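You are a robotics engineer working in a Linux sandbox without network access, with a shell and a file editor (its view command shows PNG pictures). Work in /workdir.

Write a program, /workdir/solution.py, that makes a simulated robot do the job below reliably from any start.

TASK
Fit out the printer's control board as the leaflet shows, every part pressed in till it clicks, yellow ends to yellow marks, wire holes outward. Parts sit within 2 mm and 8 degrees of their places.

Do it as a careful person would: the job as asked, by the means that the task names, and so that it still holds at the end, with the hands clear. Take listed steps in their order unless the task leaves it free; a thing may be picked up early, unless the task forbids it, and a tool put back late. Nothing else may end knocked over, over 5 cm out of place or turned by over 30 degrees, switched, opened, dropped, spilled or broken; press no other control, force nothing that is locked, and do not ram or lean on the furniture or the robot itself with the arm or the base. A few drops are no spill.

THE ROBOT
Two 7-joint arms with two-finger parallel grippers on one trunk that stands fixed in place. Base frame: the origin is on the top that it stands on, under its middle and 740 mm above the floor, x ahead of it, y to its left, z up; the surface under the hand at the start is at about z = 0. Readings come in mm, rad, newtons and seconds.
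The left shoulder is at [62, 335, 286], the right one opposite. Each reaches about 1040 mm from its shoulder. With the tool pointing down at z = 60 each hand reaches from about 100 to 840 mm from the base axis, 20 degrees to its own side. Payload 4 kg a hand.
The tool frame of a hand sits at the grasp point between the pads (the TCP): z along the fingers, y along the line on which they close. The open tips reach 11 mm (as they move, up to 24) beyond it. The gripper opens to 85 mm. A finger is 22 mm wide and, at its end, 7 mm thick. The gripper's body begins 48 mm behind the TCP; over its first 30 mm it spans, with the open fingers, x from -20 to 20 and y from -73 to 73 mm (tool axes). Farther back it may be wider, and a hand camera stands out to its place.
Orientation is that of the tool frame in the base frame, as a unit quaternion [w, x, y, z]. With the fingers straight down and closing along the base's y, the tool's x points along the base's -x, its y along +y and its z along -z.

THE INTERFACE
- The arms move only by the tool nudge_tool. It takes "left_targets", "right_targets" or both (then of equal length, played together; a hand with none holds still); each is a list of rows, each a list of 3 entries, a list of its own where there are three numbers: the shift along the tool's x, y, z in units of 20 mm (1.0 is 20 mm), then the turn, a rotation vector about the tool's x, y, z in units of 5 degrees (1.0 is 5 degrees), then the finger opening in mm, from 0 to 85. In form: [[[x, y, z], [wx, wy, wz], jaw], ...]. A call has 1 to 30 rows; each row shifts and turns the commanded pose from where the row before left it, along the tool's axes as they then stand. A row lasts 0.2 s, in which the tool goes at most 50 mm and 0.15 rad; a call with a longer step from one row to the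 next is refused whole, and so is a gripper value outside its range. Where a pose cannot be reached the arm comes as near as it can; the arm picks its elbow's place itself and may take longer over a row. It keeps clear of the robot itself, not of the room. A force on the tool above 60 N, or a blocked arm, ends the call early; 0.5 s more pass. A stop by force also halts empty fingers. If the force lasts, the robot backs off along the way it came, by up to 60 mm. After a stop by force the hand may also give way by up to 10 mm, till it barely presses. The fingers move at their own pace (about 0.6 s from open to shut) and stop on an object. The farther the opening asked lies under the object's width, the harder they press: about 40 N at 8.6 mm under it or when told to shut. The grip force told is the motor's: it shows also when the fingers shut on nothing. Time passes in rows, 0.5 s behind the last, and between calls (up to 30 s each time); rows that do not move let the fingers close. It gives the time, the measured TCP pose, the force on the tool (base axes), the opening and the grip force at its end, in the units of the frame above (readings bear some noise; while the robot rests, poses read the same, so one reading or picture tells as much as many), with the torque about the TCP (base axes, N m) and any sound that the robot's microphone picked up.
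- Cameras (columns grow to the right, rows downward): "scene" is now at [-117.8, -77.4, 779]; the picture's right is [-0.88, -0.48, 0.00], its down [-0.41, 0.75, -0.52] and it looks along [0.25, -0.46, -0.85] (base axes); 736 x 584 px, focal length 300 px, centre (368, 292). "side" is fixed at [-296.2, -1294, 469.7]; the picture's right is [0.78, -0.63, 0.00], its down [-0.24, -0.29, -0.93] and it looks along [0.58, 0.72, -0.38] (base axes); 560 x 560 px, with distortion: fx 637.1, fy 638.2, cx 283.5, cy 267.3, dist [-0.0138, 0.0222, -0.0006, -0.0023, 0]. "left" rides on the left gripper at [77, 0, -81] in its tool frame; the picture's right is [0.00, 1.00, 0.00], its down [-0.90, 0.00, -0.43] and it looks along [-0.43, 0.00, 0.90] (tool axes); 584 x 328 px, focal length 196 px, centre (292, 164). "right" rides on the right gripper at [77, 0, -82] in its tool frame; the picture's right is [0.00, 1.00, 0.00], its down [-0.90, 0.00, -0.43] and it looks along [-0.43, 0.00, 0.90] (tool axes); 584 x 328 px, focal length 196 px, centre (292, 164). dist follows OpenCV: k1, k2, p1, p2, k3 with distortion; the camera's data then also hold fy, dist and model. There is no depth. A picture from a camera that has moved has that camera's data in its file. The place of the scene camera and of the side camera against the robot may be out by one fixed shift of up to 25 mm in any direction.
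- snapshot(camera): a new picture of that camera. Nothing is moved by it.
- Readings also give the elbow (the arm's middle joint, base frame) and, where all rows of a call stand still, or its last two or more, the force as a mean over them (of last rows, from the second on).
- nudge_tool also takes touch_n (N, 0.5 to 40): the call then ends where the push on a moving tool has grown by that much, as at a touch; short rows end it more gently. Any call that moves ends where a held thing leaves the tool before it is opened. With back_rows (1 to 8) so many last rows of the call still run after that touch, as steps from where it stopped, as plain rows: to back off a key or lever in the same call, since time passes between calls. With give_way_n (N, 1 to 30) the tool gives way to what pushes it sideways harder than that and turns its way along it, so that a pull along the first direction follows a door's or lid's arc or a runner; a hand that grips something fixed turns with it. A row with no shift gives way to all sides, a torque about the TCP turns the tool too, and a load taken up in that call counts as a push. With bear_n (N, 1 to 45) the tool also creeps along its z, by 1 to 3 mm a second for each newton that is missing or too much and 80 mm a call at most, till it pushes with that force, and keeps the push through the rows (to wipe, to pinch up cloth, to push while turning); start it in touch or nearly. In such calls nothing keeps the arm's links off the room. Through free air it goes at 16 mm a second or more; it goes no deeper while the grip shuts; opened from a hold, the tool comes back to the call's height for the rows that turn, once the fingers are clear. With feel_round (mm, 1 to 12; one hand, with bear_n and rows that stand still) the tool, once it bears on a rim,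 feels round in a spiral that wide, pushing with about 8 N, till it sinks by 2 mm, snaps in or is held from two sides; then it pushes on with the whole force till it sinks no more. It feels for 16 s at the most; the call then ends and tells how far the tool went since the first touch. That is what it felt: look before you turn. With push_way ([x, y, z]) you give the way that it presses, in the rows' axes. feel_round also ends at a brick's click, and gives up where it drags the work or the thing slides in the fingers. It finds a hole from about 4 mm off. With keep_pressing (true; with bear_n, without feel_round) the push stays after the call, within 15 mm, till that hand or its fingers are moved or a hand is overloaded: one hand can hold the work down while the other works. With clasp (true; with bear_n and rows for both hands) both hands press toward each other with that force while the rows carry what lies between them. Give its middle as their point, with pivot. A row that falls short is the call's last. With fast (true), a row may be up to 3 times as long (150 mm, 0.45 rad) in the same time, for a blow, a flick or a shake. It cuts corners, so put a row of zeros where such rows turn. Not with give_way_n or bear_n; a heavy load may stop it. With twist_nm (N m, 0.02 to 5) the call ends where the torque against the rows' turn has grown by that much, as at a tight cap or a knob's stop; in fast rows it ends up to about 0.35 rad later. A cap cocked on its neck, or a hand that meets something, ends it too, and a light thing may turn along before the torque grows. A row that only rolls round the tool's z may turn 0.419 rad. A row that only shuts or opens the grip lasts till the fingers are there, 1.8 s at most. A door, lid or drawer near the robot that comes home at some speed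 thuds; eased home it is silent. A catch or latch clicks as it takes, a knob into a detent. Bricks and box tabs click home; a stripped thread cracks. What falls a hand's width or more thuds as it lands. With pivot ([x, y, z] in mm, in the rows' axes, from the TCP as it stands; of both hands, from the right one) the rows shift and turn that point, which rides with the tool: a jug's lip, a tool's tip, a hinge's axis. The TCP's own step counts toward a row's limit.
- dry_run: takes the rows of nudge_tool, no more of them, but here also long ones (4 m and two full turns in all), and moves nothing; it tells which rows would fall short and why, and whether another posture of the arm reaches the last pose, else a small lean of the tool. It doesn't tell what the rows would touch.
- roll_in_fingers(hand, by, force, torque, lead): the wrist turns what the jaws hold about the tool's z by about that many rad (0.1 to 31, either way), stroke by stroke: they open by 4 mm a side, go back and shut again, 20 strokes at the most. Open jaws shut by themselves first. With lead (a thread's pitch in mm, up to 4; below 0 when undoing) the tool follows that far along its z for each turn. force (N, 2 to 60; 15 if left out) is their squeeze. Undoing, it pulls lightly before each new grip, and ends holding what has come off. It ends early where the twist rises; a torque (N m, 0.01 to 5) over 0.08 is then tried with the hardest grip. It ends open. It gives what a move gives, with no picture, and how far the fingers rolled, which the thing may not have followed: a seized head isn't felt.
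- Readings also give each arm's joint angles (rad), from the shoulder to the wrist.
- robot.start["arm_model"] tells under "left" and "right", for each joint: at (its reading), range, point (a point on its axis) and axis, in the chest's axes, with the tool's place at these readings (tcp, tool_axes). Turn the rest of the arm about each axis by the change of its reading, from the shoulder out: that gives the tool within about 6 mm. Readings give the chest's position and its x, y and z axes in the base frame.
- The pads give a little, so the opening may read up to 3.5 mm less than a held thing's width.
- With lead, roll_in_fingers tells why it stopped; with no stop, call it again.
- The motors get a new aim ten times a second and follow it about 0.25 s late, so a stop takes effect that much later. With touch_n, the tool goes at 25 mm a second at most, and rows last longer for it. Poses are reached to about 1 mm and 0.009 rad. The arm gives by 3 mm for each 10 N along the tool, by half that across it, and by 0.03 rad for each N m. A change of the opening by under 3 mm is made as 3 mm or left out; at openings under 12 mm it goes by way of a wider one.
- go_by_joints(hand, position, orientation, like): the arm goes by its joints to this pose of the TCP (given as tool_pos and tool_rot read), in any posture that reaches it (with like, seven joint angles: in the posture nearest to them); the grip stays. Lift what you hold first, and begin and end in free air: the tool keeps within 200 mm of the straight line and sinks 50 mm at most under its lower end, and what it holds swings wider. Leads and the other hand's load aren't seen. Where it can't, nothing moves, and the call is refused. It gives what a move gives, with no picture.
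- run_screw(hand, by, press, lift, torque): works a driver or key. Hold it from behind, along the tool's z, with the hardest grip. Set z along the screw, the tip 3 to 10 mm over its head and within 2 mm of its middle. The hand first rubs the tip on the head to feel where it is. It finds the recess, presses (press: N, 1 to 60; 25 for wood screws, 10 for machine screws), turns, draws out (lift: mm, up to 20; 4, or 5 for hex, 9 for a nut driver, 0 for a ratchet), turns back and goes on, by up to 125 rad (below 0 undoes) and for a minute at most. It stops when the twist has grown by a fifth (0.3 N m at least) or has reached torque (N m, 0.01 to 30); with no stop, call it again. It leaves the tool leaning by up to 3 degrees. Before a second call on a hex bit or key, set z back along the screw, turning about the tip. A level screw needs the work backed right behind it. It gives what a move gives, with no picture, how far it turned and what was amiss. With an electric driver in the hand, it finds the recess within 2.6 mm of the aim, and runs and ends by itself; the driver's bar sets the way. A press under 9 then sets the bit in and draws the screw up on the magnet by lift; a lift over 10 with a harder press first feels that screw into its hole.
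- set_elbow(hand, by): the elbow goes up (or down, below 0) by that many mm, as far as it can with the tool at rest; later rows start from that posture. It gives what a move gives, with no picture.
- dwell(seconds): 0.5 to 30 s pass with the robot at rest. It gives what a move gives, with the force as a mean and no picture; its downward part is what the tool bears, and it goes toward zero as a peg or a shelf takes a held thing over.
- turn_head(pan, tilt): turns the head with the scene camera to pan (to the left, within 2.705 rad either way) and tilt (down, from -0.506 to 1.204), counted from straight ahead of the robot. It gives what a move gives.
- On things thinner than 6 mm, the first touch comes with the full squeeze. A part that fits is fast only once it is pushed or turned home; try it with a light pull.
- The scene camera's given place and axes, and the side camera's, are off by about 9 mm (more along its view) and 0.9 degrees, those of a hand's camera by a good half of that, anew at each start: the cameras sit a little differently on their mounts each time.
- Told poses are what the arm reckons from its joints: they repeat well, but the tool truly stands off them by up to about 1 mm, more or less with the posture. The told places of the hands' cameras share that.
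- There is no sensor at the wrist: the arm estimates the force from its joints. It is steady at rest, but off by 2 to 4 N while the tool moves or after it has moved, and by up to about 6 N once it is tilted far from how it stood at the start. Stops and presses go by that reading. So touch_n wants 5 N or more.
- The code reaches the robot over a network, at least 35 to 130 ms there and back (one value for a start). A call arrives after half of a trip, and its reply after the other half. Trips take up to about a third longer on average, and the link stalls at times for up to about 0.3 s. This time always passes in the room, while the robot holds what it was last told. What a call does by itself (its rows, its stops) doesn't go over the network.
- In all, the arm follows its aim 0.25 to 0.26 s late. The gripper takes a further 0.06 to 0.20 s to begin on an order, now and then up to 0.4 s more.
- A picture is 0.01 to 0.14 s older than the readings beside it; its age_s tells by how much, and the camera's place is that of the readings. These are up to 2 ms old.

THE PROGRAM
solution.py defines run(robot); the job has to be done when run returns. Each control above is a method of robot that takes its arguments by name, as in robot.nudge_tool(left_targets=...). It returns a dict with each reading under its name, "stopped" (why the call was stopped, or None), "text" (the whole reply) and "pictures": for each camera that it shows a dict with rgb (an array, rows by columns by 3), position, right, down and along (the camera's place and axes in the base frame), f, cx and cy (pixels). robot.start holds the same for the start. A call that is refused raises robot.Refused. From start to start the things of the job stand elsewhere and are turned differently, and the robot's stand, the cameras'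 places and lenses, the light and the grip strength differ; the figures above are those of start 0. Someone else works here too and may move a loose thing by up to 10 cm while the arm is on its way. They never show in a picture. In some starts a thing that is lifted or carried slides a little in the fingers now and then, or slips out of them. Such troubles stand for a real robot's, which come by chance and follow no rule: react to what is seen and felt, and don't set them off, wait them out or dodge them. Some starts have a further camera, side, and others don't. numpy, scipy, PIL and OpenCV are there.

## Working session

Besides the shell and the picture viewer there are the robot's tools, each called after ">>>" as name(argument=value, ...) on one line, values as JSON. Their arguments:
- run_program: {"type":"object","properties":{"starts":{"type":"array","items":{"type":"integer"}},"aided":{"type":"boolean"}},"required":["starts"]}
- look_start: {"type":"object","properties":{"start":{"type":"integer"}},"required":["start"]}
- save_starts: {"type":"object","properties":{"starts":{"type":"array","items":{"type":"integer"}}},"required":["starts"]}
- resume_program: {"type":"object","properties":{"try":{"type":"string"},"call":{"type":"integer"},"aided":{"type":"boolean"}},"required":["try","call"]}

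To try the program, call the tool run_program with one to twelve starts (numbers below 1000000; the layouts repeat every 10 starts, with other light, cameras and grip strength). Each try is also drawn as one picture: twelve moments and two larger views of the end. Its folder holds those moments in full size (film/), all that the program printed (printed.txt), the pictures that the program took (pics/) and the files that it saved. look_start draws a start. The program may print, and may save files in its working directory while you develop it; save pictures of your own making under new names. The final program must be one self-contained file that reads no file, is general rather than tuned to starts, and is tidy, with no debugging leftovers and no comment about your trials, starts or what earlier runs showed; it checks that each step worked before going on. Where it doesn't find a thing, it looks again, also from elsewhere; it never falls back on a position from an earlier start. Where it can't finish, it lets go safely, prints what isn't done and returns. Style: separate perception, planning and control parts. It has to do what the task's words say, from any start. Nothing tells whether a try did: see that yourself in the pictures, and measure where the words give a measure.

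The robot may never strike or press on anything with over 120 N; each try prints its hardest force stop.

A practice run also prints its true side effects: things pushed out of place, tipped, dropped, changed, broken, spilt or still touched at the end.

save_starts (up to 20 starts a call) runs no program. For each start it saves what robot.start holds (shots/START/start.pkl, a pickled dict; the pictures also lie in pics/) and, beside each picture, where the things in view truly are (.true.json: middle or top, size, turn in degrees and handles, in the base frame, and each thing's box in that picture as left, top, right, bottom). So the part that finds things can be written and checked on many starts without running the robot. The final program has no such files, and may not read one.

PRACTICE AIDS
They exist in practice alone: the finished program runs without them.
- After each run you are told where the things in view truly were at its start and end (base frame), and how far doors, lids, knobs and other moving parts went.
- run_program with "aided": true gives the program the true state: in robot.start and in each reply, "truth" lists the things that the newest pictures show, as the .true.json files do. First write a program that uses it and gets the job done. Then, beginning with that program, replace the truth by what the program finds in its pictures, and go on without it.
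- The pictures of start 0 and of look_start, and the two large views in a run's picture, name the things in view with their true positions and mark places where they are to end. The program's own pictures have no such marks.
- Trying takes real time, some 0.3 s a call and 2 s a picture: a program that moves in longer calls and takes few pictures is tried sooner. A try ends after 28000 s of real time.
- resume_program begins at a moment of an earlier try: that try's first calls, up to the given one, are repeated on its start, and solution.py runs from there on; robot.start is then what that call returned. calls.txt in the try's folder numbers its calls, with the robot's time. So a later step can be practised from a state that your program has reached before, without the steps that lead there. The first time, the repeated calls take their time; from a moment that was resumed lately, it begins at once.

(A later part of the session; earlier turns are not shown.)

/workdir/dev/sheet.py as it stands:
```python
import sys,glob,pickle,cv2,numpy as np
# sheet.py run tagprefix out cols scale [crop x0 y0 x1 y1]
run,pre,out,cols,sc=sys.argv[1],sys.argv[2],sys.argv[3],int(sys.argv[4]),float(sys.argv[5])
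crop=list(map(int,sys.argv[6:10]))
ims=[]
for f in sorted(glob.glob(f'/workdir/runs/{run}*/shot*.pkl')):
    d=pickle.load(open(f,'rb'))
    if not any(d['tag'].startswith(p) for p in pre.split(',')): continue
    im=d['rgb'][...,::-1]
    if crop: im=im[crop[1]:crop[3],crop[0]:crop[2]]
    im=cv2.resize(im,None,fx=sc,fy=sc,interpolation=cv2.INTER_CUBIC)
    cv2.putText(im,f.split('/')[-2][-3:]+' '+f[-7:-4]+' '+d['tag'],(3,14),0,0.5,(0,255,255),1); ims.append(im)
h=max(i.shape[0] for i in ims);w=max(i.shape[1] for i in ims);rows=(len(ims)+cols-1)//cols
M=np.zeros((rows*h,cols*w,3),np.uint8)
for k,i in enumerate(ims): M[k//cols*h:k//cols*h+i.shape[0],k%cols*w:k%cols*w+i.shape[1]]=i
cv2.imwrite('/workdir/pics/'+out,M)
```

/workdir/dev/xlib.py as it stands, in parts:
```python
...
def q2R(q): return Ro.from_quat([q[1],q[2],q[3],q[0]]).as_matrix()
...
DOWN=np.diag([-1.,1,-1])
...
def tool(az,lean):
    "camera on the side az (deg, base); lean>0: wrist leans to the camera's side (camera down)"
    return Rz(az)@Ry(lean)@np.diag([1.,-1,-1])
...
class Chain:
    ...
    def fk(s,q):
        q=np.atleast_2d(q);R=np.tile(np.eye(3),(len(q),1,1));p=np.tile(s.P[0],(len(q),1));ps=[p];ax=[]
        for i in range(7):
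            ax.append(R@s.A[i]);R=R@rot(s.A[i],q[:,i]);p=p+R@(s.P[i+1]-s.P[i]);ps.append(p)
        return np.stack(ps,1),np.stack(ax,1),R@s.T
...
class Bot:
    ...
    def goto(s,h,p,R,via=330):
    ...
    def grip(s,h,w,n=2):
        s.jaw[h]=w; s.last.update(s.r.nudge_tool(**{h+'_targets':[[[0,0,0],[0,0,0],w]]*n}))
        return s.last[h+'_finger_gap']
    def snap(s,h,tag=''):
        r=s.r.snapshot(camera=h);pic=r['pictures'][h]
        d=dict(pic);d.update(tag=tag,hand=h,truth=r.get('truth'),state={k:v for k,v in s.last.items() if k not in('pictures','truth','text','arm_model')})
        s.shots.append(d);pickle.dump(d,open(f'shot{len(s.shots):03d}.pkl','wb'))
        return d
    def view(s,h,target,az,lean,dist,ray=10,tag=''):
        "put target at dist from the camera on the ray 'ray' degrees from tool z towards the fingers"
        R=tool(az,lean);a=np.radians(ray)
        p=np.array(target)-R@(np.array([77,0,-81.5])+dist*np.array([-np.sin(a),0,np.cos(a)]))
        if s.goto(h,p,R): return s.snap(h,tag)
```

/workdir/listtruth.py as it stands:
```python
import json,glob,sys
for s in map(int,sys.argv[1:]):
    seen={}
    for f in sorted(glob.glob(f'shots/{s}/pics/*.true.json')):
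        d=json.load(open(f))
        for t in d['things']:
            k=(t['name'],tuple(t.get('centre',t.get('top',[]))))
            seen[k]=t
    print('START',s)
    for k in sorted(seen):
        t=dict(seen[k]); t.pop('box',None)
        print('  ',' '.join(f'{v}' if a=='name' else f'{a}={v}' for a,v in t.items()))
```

View /workdir/pics/a.png

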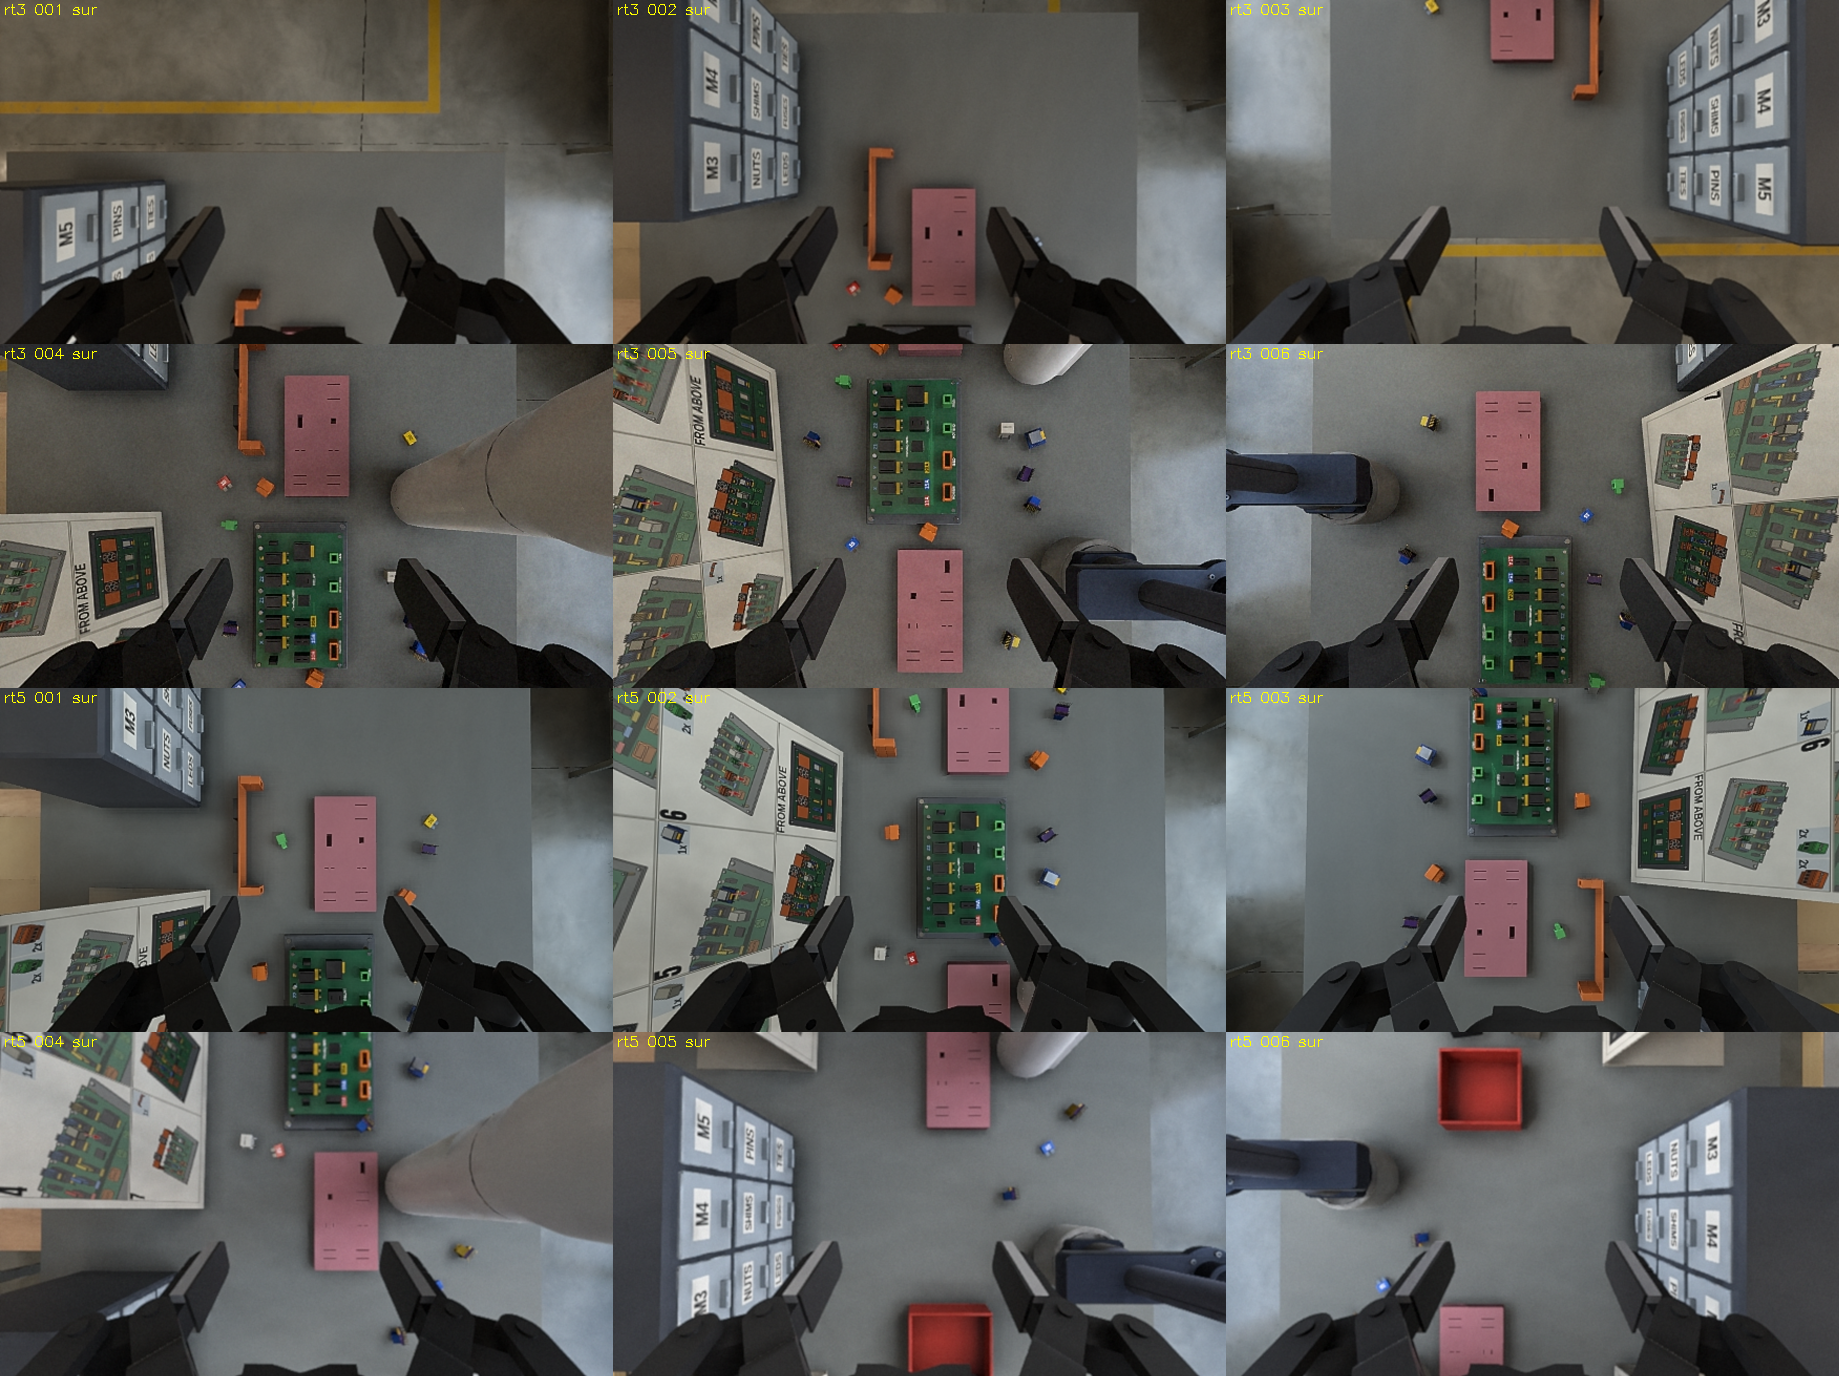

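```bash
cd /workdir/dev; python3 - <<'E'
from xlib import *
import glob
S=pickle.load(open('/workdir/shots/0/start.pkl','rb'))
ch={h:Chain(S['arm_model'][h],np.array([0,0,285.8])) for h in('left','right')}
for f in sorted(glob.glob('/workdir/runs/004*/shot*.pkl'))[:12]+sorted(glob.glob('/workdir/runs/005_start3/shot*.pkl')):
    p=pickle.load(open(f,'rb'));s=p['state'];h=p['hand']
    R=q2R(s[h+'_tool_rot']);C=np.c_[p['right'],p['down'],p['along']]
    a=np.radians(25.5);N=np.array([[0,1,0],[-np.cos(a),0,-np.sin(a)],[-np.sin(a),0,np.cos(a)]]).T
    ps,_,Rt=ch[h].fk(np.array(s[h+'_joint angles']))
    print(h,R.T@(p['position']-s[h+'_tool_pos']),'base',p['position']-s[h+'_tool_pos']-R@[77,0,-81.5],np.degrees(Ro.from_matrix(R.T@C@N.T).as_rotvec()),'fk',ps[0,7]-s[h+'_tool_pos'],np.degrees(Ro.from_matrix(R.T@Rt[0]).as_rotvec()),p['age_s'])
E
cd /workdir; cat > solution.py <<'E'
import sys; sys.path.insert(0,'/workdir/dev')
from xlib import *
def run(robot):
    b=Bot(robot); h='right'
    b.goto('left',[330,330,350],DOWN)
    def orbit(h,T,tag,azs,top=True):
        for az in azs:
            b.view(h,T,az,28,62,ray=8,tag=tag)
        if top:
            for az in azs[:2]: b.view(h,T,az,8,100,ray=0,tag=tag)
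    orbit(h,[45,-510,8],'radio',[-130,-85,-40,-175])
    orbit(h,[114,-608,6],'narrow',[-123,-33,-80,-170,10])
    orbit(h,[89,-889,7],'wide',[110,20,-70,-160,65,-115])
    orbit(h,[181,-902,3],'fuse',[-89,1,91,181,-135])
    b.goto(h,[200,-750,350],DOWN);h='left'
    orbit(h,[333,-113,7],'extr',[95,185,140,-130,-85])
    orbit(h,[92,-133,8],'relay',[16,106,61,-29])
    orbit(h,[322,-328,11],'drvup',[140,50,95,185])
    orbit(h,[417,-192,7],'drv',[139,229,184,94])
    b.goto(h,[300,-250,350],DOWN)
E
```

```text
right [ 76.68  -0.85 -80.74] base [ 0.52  0.85 -0.65] [-0.02  0.1   0.01] fk [0.13 0.26 0.08] [0.02 0.06 0.09] 0.023
right [ 76.44   0.81 -81.26] base [ 0.56  0.81 -0.24] [ 0.02  0.01 -0.04] fk [ 0.35  0.59 -0.01] [-0.04 -0.04 -0.2 ] 0.048
right [ 75.99  -0.31 -81.03] base [0.31 1.12 0.01] [-0.03  0.03  0.02] fk [-0.23 -0.02  0.42] [-0.05 -0.06  0.01] 0.043
right [ 77.36  -0.91 -81.45] base [ 0.3   0.91 -0.2 ] [-0.03  0.    0.02] fk [-0.6  -0.07  0.02] [ 0.04 -0.06 -0.04] 0.044
right [ 78.02   0.29 -81.19] base [ 0.28  1.02 -0.31] [ 0.13 -0.09 -0.01] fk [-0.25  0.32  0.07] [0.09 0.02 0.13] 0.04
right [ 76.16  -0.8  -81.25] base [-0.04  1.19  0.05] [-0.09  0.1   0.08] fk [-0.76  0.06  0.43] [-0.07 -0.    0.07] 0.037
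right [ 76.05   0.3  -81.2 ] base [0.49 0.92 0.05] [ 0.02  0.13 -0.05] fk [-0.44  0.15  0.05] [-0.08  0.03 -0.05] 0.044
right [ 77.6    0.25 -80.67] base [ 0.25  0.94 -0.41] [-0.07 -0.01  0.01] fk [0.58 0.12 0.21] [-0.09 -0.02 -0.06] 0.034
right [ 76.26  -0.7  -81.69] base [0.71 0.59 0.49] [-0.11  0.2  -0.04] fk [-0.11  0.03 -0.02] [-0.04 -0.08 -0.03] 0.041
right [ 75.9   -0.26 -80.63] base [ 0.26  1.36 -0.34] [-0.03  0.02 -0.14] fk [-0.33  0.3   0.09] [-0.04  0.01 -0.11] 0.019
right [ 77.24  -0.87 -81.85] base [0.29 0.87 0.31] [-0.14 -0.02  0.01] fk [ 0.55 -0.23  0.35] [-0.06  0.04  0.04] 0.042
right [ 76.15  -0.6  -80.85] base [ 0.6   1.04 -0.23] [-0.07  0.17 -0.03] fk [-0.05 -0.01 -0.27] [-0.05 -0.03  0.03] 0.025
right [ 76.62  -1.21 -81.45] base [ 1.21  0.32 -0.21] [-0.07  0.07 -0.05] fk [-0.21 -0.84  0.96] [ 0.02  0.14 -0.06] 0.098
right [ 76.65  -1.23 -81.34] base [ 1.23  0.25 -0.3 ] [0.04 0.02 0.04] fk [0.52 0.11 0.27] [ 0.09 -0.01 -0.  ] 0.087
right [ 76.76   0.99 -81.32] base [ 0.99 -0.14 -0.26] [0.06 0.03 0.03] fk [0.13 0.25 0.34] [-0.01  0.09 -0.07] 0.087
left [ 76.58  -0.44 -81.53] base [ 0.44  0.39 -0.15] [-0.06 -0.03 -0.01] fk [ 0.85  0.01 -0.2 ] [ 0.04 -0.07 -0.05] 0.108
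left [ 76.71  -0.55 -81.63] base [ 0.55  0.32 -0.01] [-0.02 -0.04 -0.07] fk [-0.12 -0.39  0.35] [0.02 0.01 0.03] 0.103
left [ 77.41   0.33 -81.13] base [ 0.33  0.53 -0.16] [-0.07 -0.02  0.02] fk [-0.27  0.08 -0.25] [-0.01 -0.03 -0.04] 0.104
left [ 76.53   0.79 -81.73] base [ 0.52  0.79 -0.  ] [0.   0.07 0.06] fk [-0.05  0.48  0.05] [-0.04  0.09 -0.  ] 0.115
left [ 76.7    0.45 -81.83] base [0.27 0.45 0.35] [-0.02  0.04  0.08] fk [ 0.09  0.13 -0.27] [-0.02  0.11  0.03] 0.102
```

>>> run_program(starts=[0])

```text
start 0: the program ran to its end; ended at 407 s after 171 calls; force stops 2, the hardest at 60 N; side effects: none; picture: runs/006_start0/film.png
truly, at the start (base frame, mm): stepper driver middle [417.0, -192.0, 7.0], turned 49.0 degrees; stepper driver middle [424.0, -365.0, 7.0], turned 24.0 degrees; stepper driver middle [408.0, -408.0, 11.0], turned 83.0 degrees; stepper driver middle [322.0, -328.0, 11.0], turned 50.0 degrees; extruder driver middle [333.0, -113.0, 7.0], turned -85.0 degrees; blade fuse middle [375.0, -690.0, 3.0], turned 108.0 degrees; blade fuse middle [358.0, -499.0, 3.0], turned -17.0 degrees; blade fuse middle [181.0, -902.0, 3.0], turned -89.0 degrees; wide terminal block middle [367.0, -305.0, 7.0], turned -101.0 degrees; wide terminal block middle [89.0, -889.0, 7.0], turned 110.0 degrees; narrow terminal block middle [114.0, -608.0, 6.0], turned 147.0 degrees; narrow terminal block middle [346.0, -608.0, 6.0], turned 30.0 degrees; plug-in relay middle [92.0, -133.0, 8.0], turned -164.0 degrees; radio module middle [45.0, -510.0, 8.0], turned 140.0 degrees; fan bridge middle [383.0, -822.0, 16.0], turned -95.0 degrees; parts holder middle [220.0, -720.0, 7.0], turned -90.0 degrees
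truly, at the end (base frame, mm): stepper driver middle [417.0, -192.0, 7.0], turned 49.0 degrees; stepper driver middle [424.0, -365.0, 7.0], turned 24.0 degrees; stepper driver middle [408.0, -408.0, 11.0], turned 83.0 degrees; stepper driver middle [322.0, -328.0, 11.0], turned 50.0 degrees; extruder driver middle [333.0, -113.0, 7.0], turned -85.0 degrees; blade fuse middle [375.0, -690.0, 3.0], turned 108.0 degrees; blade fuse middle [358.0, -499.0, 3.0], turned -17.0 degrees; blade fuse middle [181.0, -902.0, 3.0], turned -89.0 degrees; wide terminal block middle [367.0, -305.0, 7.0], turned -101.0 degrees; wide terminal block middle [89.0, -889.0, 7.0], turned 110.0 degrees; narrow terminal block middle [114.0, -608.0, 6.0], turned 147.0 degrees; narrow terminal block middle [346.0, -608.0, 6.0], turned 30.0 degrees; plug-in relay middle [92.0, -133.0, 8.0], turned -164.0 degrees; radio module middle [45.0, -510.0, 8.0], turned 140.0 degrees; fan bridge middle [383.0, -822.0, 16.0], turned -95.0 degrees; parts holder middle [219.0, -718.0, 7.0], turned -91.0 degrees
no ik right [  89.87 -456.53   22.35]
no ik right [  -8.47 -465.13   22.35]
no ik right [ 114.54 -503.92   22.35]
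no ik right [  92.36 -453.56   37.04]
no ik right [  38.58 -436.6    37.04]
move right [ 152.02 -549.46   20.35] err [-2.42  2.86  2.45] [ 0.47 -0.1   0.25] None F [-10.0, 5.2, 6.0] gap 82.9 [] 0.6
move right [ 149.6 -546.6  150. ] err [ 2.9 -1.7 -1.5] [-0.76 -0.   -0.16] None F [-0.8, 0.3, 0.3] gap 85.0 [] 0.7
move right [ 182.75 -595.88   20.35] err [-0.85  0.68 11.75] [ 0.94 -0.16  0.05] stopped in row 3 (right hand): the force on the tool passed its limit at 60 N (the readings are from after the stop); the commanded pose is now the measured one F [-2.4, -1.1, 2.4] gap 85.8 [] 1.1
move right [ 153.6 -547.3  150. ] err [ 1.   0.9 -3. ] [-0.    0.26 -0.09] None F [-0.7, -0.3, -0.3] gap 85.0 [] 0.7
refused left [ 111.24 -200.1    22.35] it found no way there; nothing moved
refused left [ 112.31 -203.82   37.04] it found no way there; nothing moved
move left [ 277.13 -381.47   25.35] err [ 4.17 -1.73  5.45] [-0.73 -0.48  0.22] None F [1.6, -0.4, 4.1] gap 86.1 [] 0.7
move left [ 281.3 -383.2  150. ] err [-2.6  0.  -6.1] [ 0.84  0.11 -0.1 ] None F [0.4, -1.4, -1.4] gap 85.0 [] 0.7
move left [ 328.08 -397.54   25.35] err [-2.98 -3.76 24.15] [-0.99  1.29 -0.65] None F [-7.5, 9.7, 25.6] gap 86.4 [] 0.8
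move left [ 325.1 -401.3  150. ] err [ -0.1   2.3 -24.5] [ 1.07 -1.43  0.78] None F [-0.9, -0.7, -3.2] gap 85.0 [] 0.8
no ik left [ 378.44 -375.36   40.04]
refused left [ 274.64 -384.44   40.04] it found no way there; nothing moved
move left [ 486.64 -187.13   21.35] err [-18.74  15.53  -2.65] [2.8  1.08 2.62] None F [-25.5, 17.1, 7.5] gap 85.8 [] 0.9
move left [ 467.9 -171.6  150. ] err [  -4.8   15.5 -110.8] [ 3.97  3.34 -1.98] stopped in row 3 (left hand): the arm was blocked (hand on something outside); the commanded pose is now the measured one F [0.9, -0.4, -2.6] gap 85.0 [] 0.8
move left [ 465.34 -136.4    36.04] err [-1.94 -3.1  41.86] [ 0.27 -0.83 -0.07] stopped in row 3 (left hand): the force on the tool passed its limit at 60 N (the readings are from after the stop); the commanded pose is now the measured one F [-2.4, 0.4, 3.5] gap 85.0 [] 0.5
```

```bash
cd /workdir/dev; cat > crops.py <<'E'
import sys,glob,pickle,cv2,numpy as np
# crops.py run out cols size half tag:x,y,z ...
run,out,cols,size,half=sys.argv[1],sys.argv[2],int(sys.argv[3]),int(sys.argv[4]),float(sys.argv[5])
T={a.split(':')[0]:np.array(eval(a.split(':')[1]),float) for a in sys.argv[6:]}
ims=[]
for f in sorted(glob.glob(f'/workdir/runs/{run}*/shot*.pkl')):
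    d=pickle.load(open(f,'rb'))
    if d['tag'] not in T: continue
    r=T[d['tag']]-d['position'];z=r@d['along'];u=d['cx']+d['f']*r@d['right']/z;v=d['cy']+d['f']*r@d['down']/z
    s=size/(2*half*d['f']/z)
    im=cv2.warpAffine(d['rgb'][...,::-1],np.array([[s,0,size/2-s*u],[0,s,size/2-s*v]]),(size,size),flags=cv2.INTER_CUBIC)
    im=(255*(im/255.)**.75).astype(np.uint8)
    cv2.putText(im,f[-7:-4]+' '+d['tag'],(3,14),0,0.5,(0,255,255),1); ims.append(im)
rows=(len(ims)+cols-1)//cols
M=np.zeros((rows*size,cols*size,3),np.uint8)
for k,i in enumerate(ims): M[k//cols*size:k//cols*size+size,k%cols*size:k%cols*size+size]=i
cv2.imwrite('/workdir/pics/'+out,M)
E
python3 crops.py 006 a.png 6 300 22 radio:45,-510,8 narrow:114,-608,6 wide:89,-889,7 fuse:181,-902,3;python3 crops.py 006 b.png 6 300 22 extr:333,-113,7 relay:92,-133,8 drvup:322,-328,11 drv:417,-192,7
```

```text
(no output)
```

View /workdir/pics/a.png

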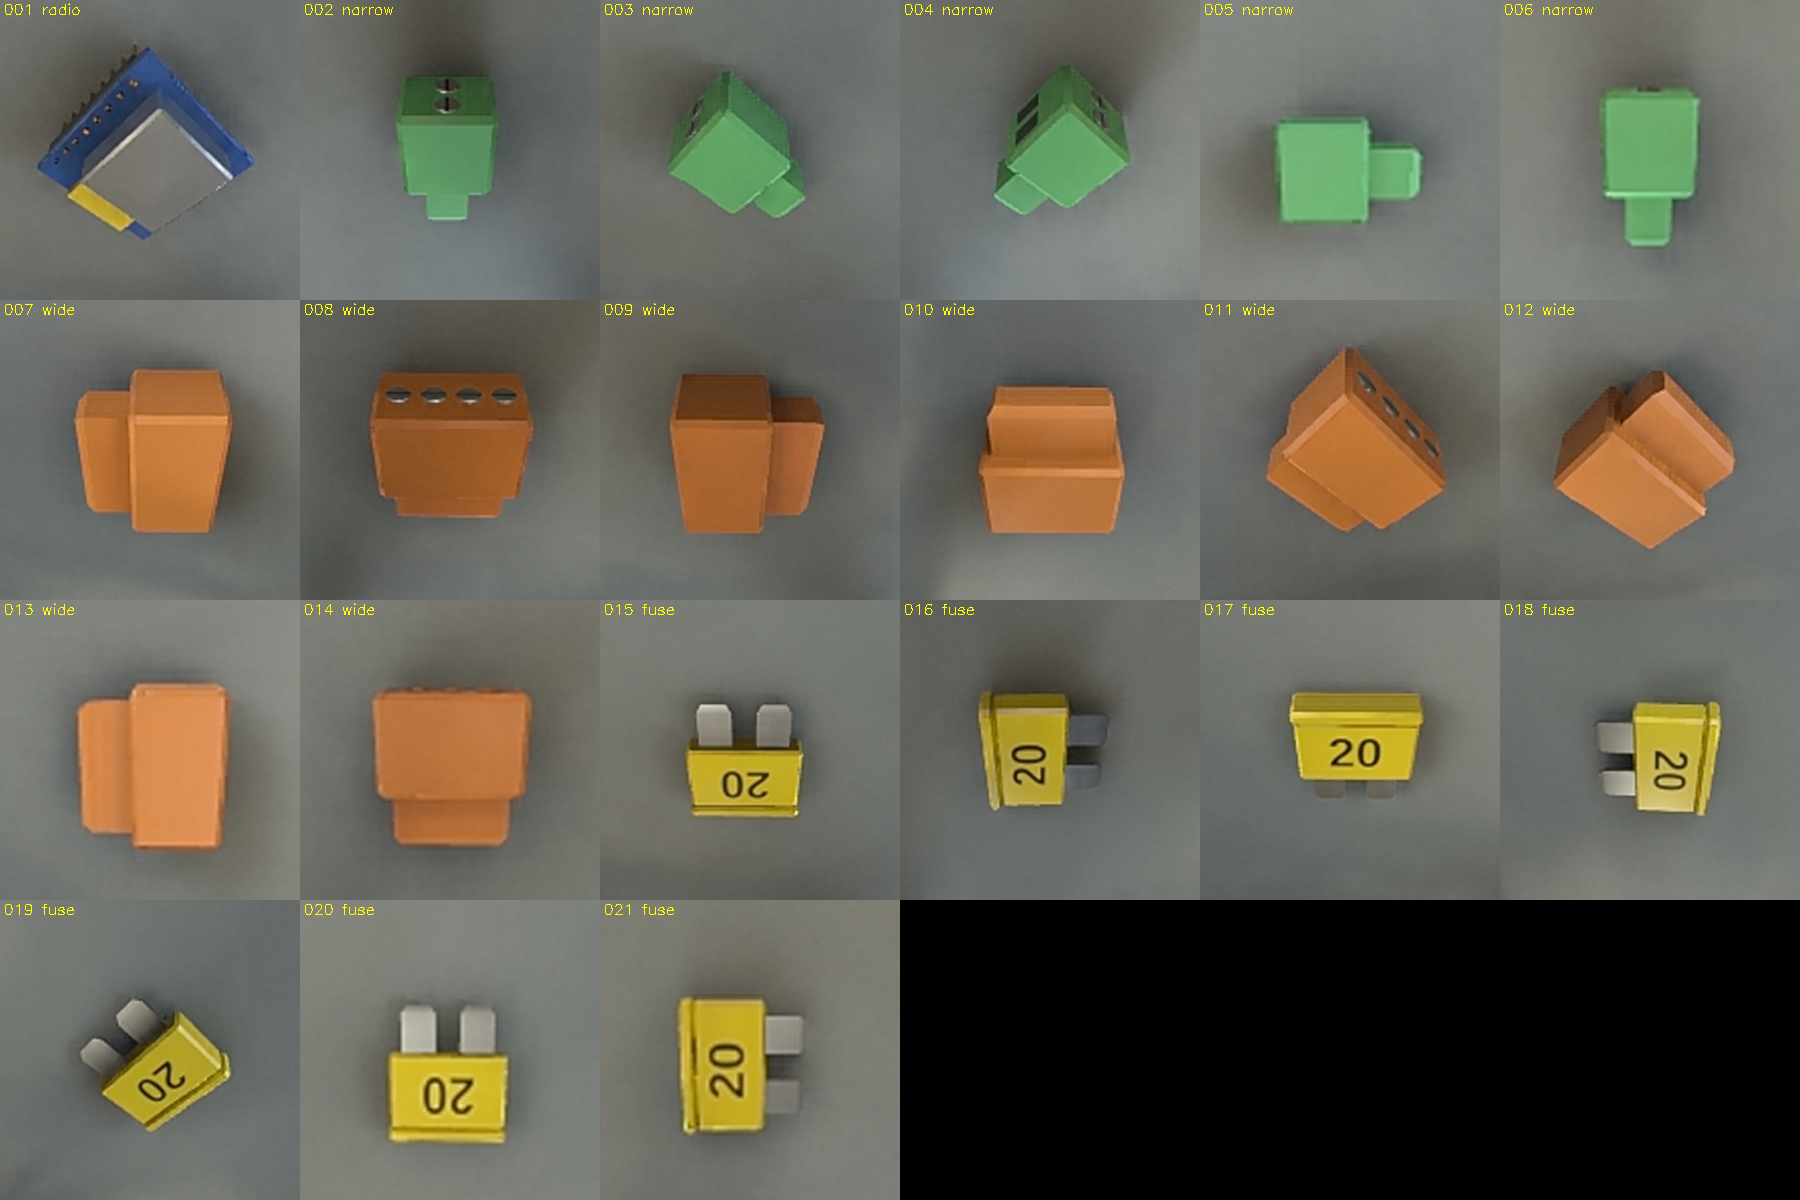

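View /workdir/pics/b.png

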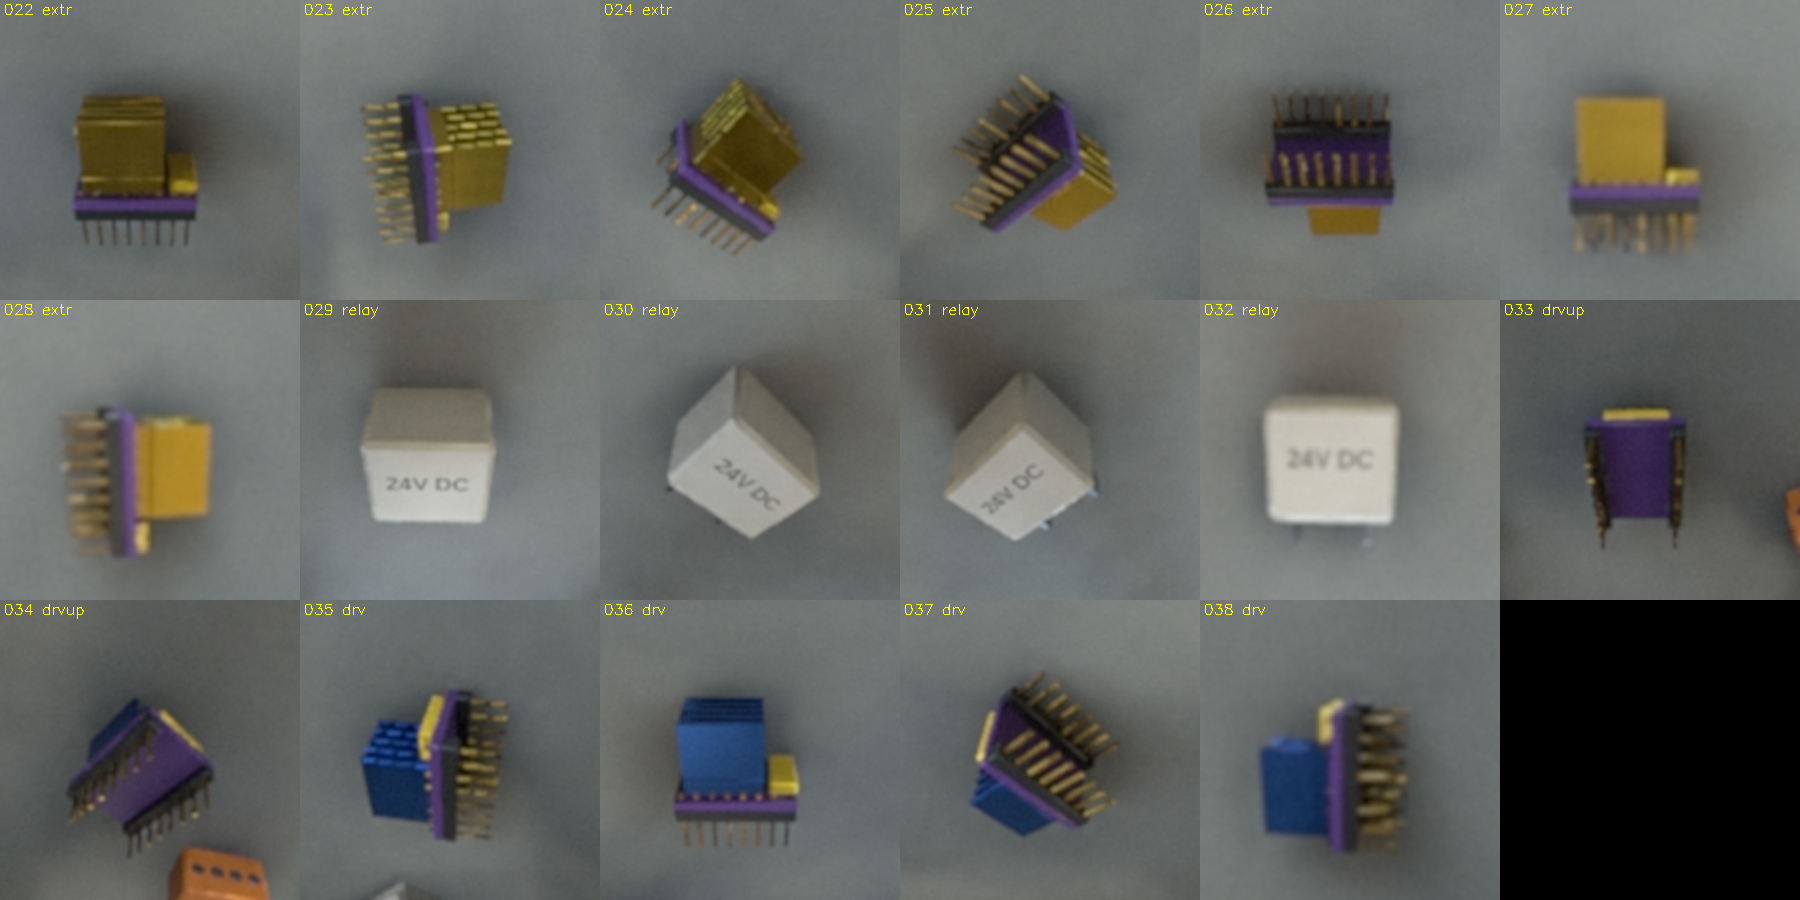

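```bash
cd /workdir/dev; python3 sheet.py 004 near,low a.png 3 1.1; cat > ba0.py <<'E'
from xlib import *
import glob,cv2
from scipy.optimize import least_squares
D=[pickle.load(open(f,'rb')) for f in sorted(glob.glob('/workdir/runs/004*/shot*.pkl'))][1:]
# photometric self-calibration on the PCB plane
def cam(d,x):
    C=np.c_[d['right'],d['down'],d['along']]
    return d['position']+C@x[:3],C@Ro.from_rotvec(x[3:6]/200).as_matrix()
def rect(d,x,z,s=1,box=(140,300,-620,-380)):
    p,C=cam(d,x)
    X,Y=np.meshgrid(np.arange(box[0],box[1],1/s),np.arange(box[2],box[3],1/s),indexing='ij')
    r=(np.stack([X,Y,X*0+z],-1)-p)@C
    u=(d['cx']-.5+d['f']*r[...,0]/r[...,2]).astype('f');v=(d['cy']-.5+d['f']*r[...,1]/r[...,2]).astype('f')
    return cv2.remap(d['rgb'],u,v,cv2.INTER_CUBIC),(u>0)&(u<583)&(v>0)&(v<195)
def res(x,sg):
    I=[];M=[]
    for d in D:
        im,m=rect(d,x,x[6]);f=im.astype('f');g=(f[...,1]-f[...,0])/(f.sum(2)+30)
        I.append(cv2.GaussianBlur(g,(0,0),sg));M.append(cv2.GaussianBlur(m.astype('f'),(0,0),2)**4)
    I=np.array(I);M=np.array(M);mu=(I*M).sum(0)/(M.sum(0)+1e-6)
    return ((I-mu)*M)[:,::2,::2].ravel()
if __name__=='__main__':
    x=np.r_[np.zeros(6),15.]
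    for sg in(5,3,1.5):
        for it in range(5):
            r=res(x,sg);J=np.array([(res(x+e*.5,sg)-r)*2 for e in np.eye(7)]).T;w=1/(1+(r/.03)**2)
            x-=np.linalg.solve(J.T@(J*w[:,None])+np.eye(7)*1e-3,J.T@(r*w))
        print(x,r.std())
    np.save('x0.npy',x)
    ims=[rect(D[k],x,x[6],6)[0] for k in (0,)]
    S=[rect(d,x,x[6],6) for d in D]
    A=np.array([np.where(m[...,None],i,np.nan) for i,m in S],'f');im=np.nan_to_num(np.nanmedian(A,0))
    im=(255*(im/255)**.7).astype(np.uint8)[...,::-1].copy()
    for X in range(140,300,10): cv2.putText(im,str(X),(0,(X-140)*6+4),0,.4,(0,255,255));im[(X-140)*6,::12]=255
    for Y in range(-620,-380,10): cv2.putText(im,str(-Y),((Y+620)*6-12,12),0,.4,(0,255,255));im[::12,(Y+620)*6]=255
    cv2.imwrite('/workdir/pics/b.png',im)
E
time python3 ba0.py
```

```text
[-0.84 -1.01 -0.09  2.21  1.15 -1.37 20.26] 0.028214706
[-0.86 -1.11 -1.9   1.95  1.46 -1.49 24.24] 0.027425196
[-0.41 -0.44 -2.78  2.09  1.05 -1.62 25.71] 0.03095746
real	0m10.123s
user	0m10.231s
sys	0m1.567s
```

View /workdir/pics/a.png

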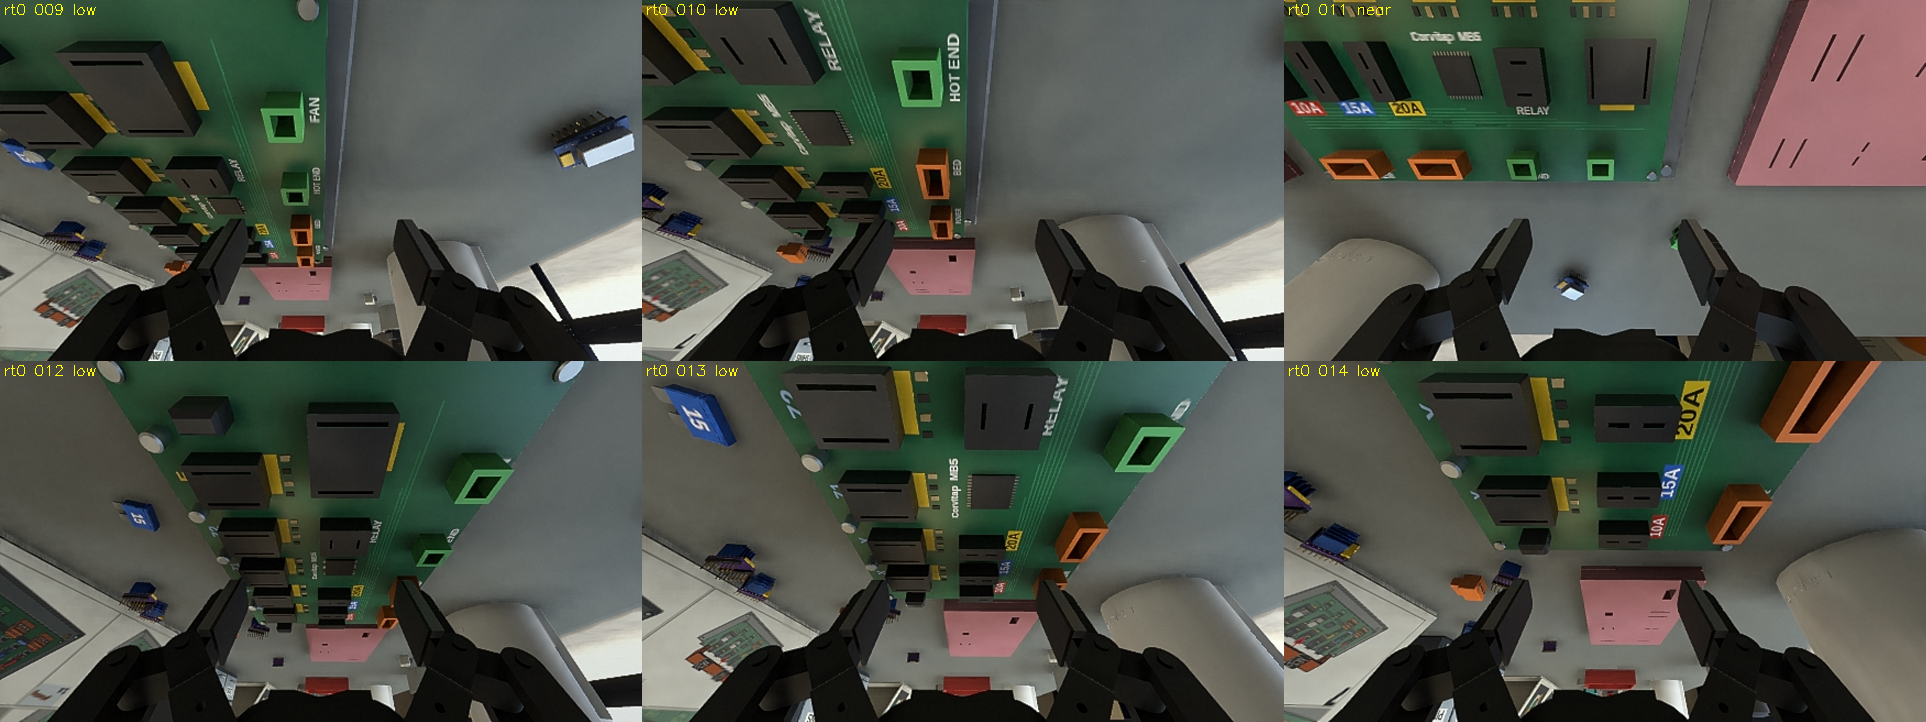

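View /workdir/pics/b.png

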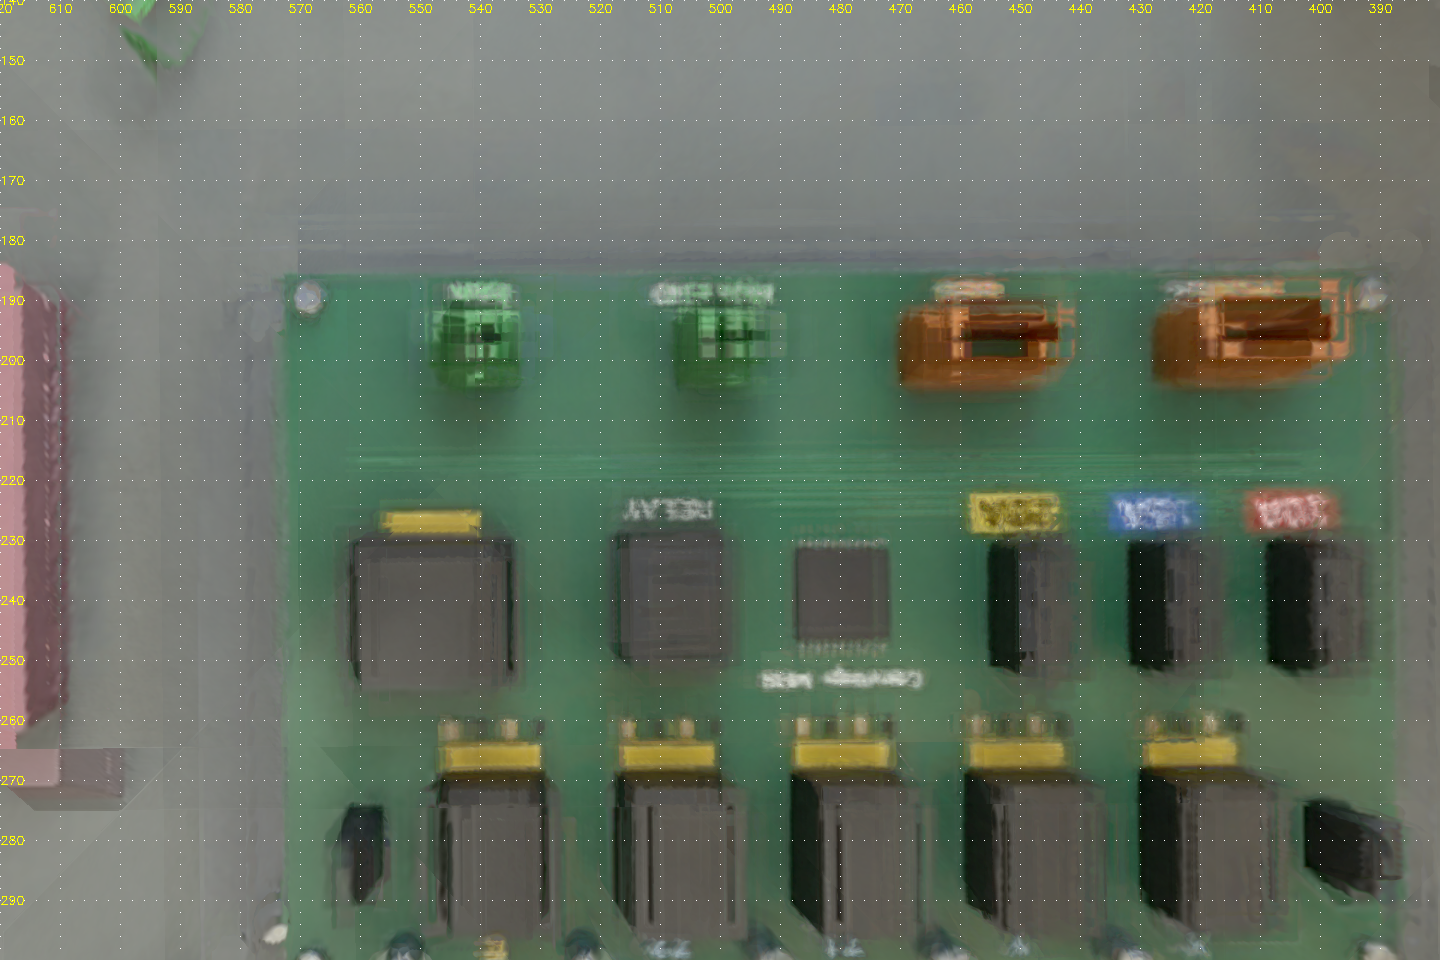

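```bash
cd /workdir
cat > solution.py <<'E'
import sys; sys.path.insert(0,'/workdir/dev')
from xlib import *
def cam(b,h,x,y,z,az,lean=-25.5,tag='sur'):
    R=tool(az,lean); p=np.array([x,y,z])-R@[77,0,-81.5]
    if b.goto(h,p,R): return b.snap(h,tag)
def run(robot):
    b=Bot(robot); h='right'
    # the left gripper seen by the right camera
    b.goto('right',[300,-600,300],DOWN)
    b.goto('left',[300,-50,250],tool(0,0))
    cam(b,h,300,-270,330,90,-115.5,'grip')
    b.goto('left',[300,-50,250],tool(90,0)); b.snap(h,'grip')
    b.grip('left',20,3); b.snap(h,'grip')
    b.goto('left',[300,-50,250],tool(180,0)); b.snap(h,'grip')
    b.goto('left',[330,330,350],DOWN)
    cam(b,h,300,-330,330,150,-90,'mast')
    b.goto('right',[300,-600,300],DOWN)
    for y in(-822,-760,-884):
        cam(b,h,383,y,125,180,0,'bridge')
    cam(b,h,290,-822,100,180,15,'bridge'); cam(b,h,383,-720,120,90,0,'bridge');cam(b,h,420,-800,130,0,-20,'bridge')
    b.goto('right',[300,-600,300],DOWN)
    for x,y,z,az,lean in[(330,-560,170,180,25),(330,-450,170,180,25),(330,-330,170,180,25),(400,-450,280,180,25),(400,-330,280,180,25)]:
        cam(b,h,x,y,z,az,lean,'leaf')
    b.goto('right',[300,-600,300],DOWN)
    for a in [(245,-480,150,0,0),(245,-480,150,180,-25),(245,-480,150,90,-25),(245,-520,140,90,-25),(280,-480,150,0,-10),(290,-530,135,0,0),(290,-430,135,0,0),(250,-530,135,0,0),(250,-430,135,0,0),(200,-520,140,135,-20),(190,-480,140,135,-35),(280,-420,135,90,-35),(200,-420,140,90,-45),(260,-560,135,-90,10)]:
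        cam(b,h,*a,'board')
    for w in(85,60,40,20,0):
        b.grip(h,w,3);b.snap(h,'finger')
    b.grip(h,85)
    cam(b,h,45,-510,125,90,-20,'radio');cam(b,h,60,-560,110,-70,20,'radio');cam(b,h,100,-520,110,-10,10,'radio');cam(b,h,-10,-530,110,-160,10,'radio')
    b.goto('right',[300,-600,300],DOWN)
E
```

```text
(no output)
```

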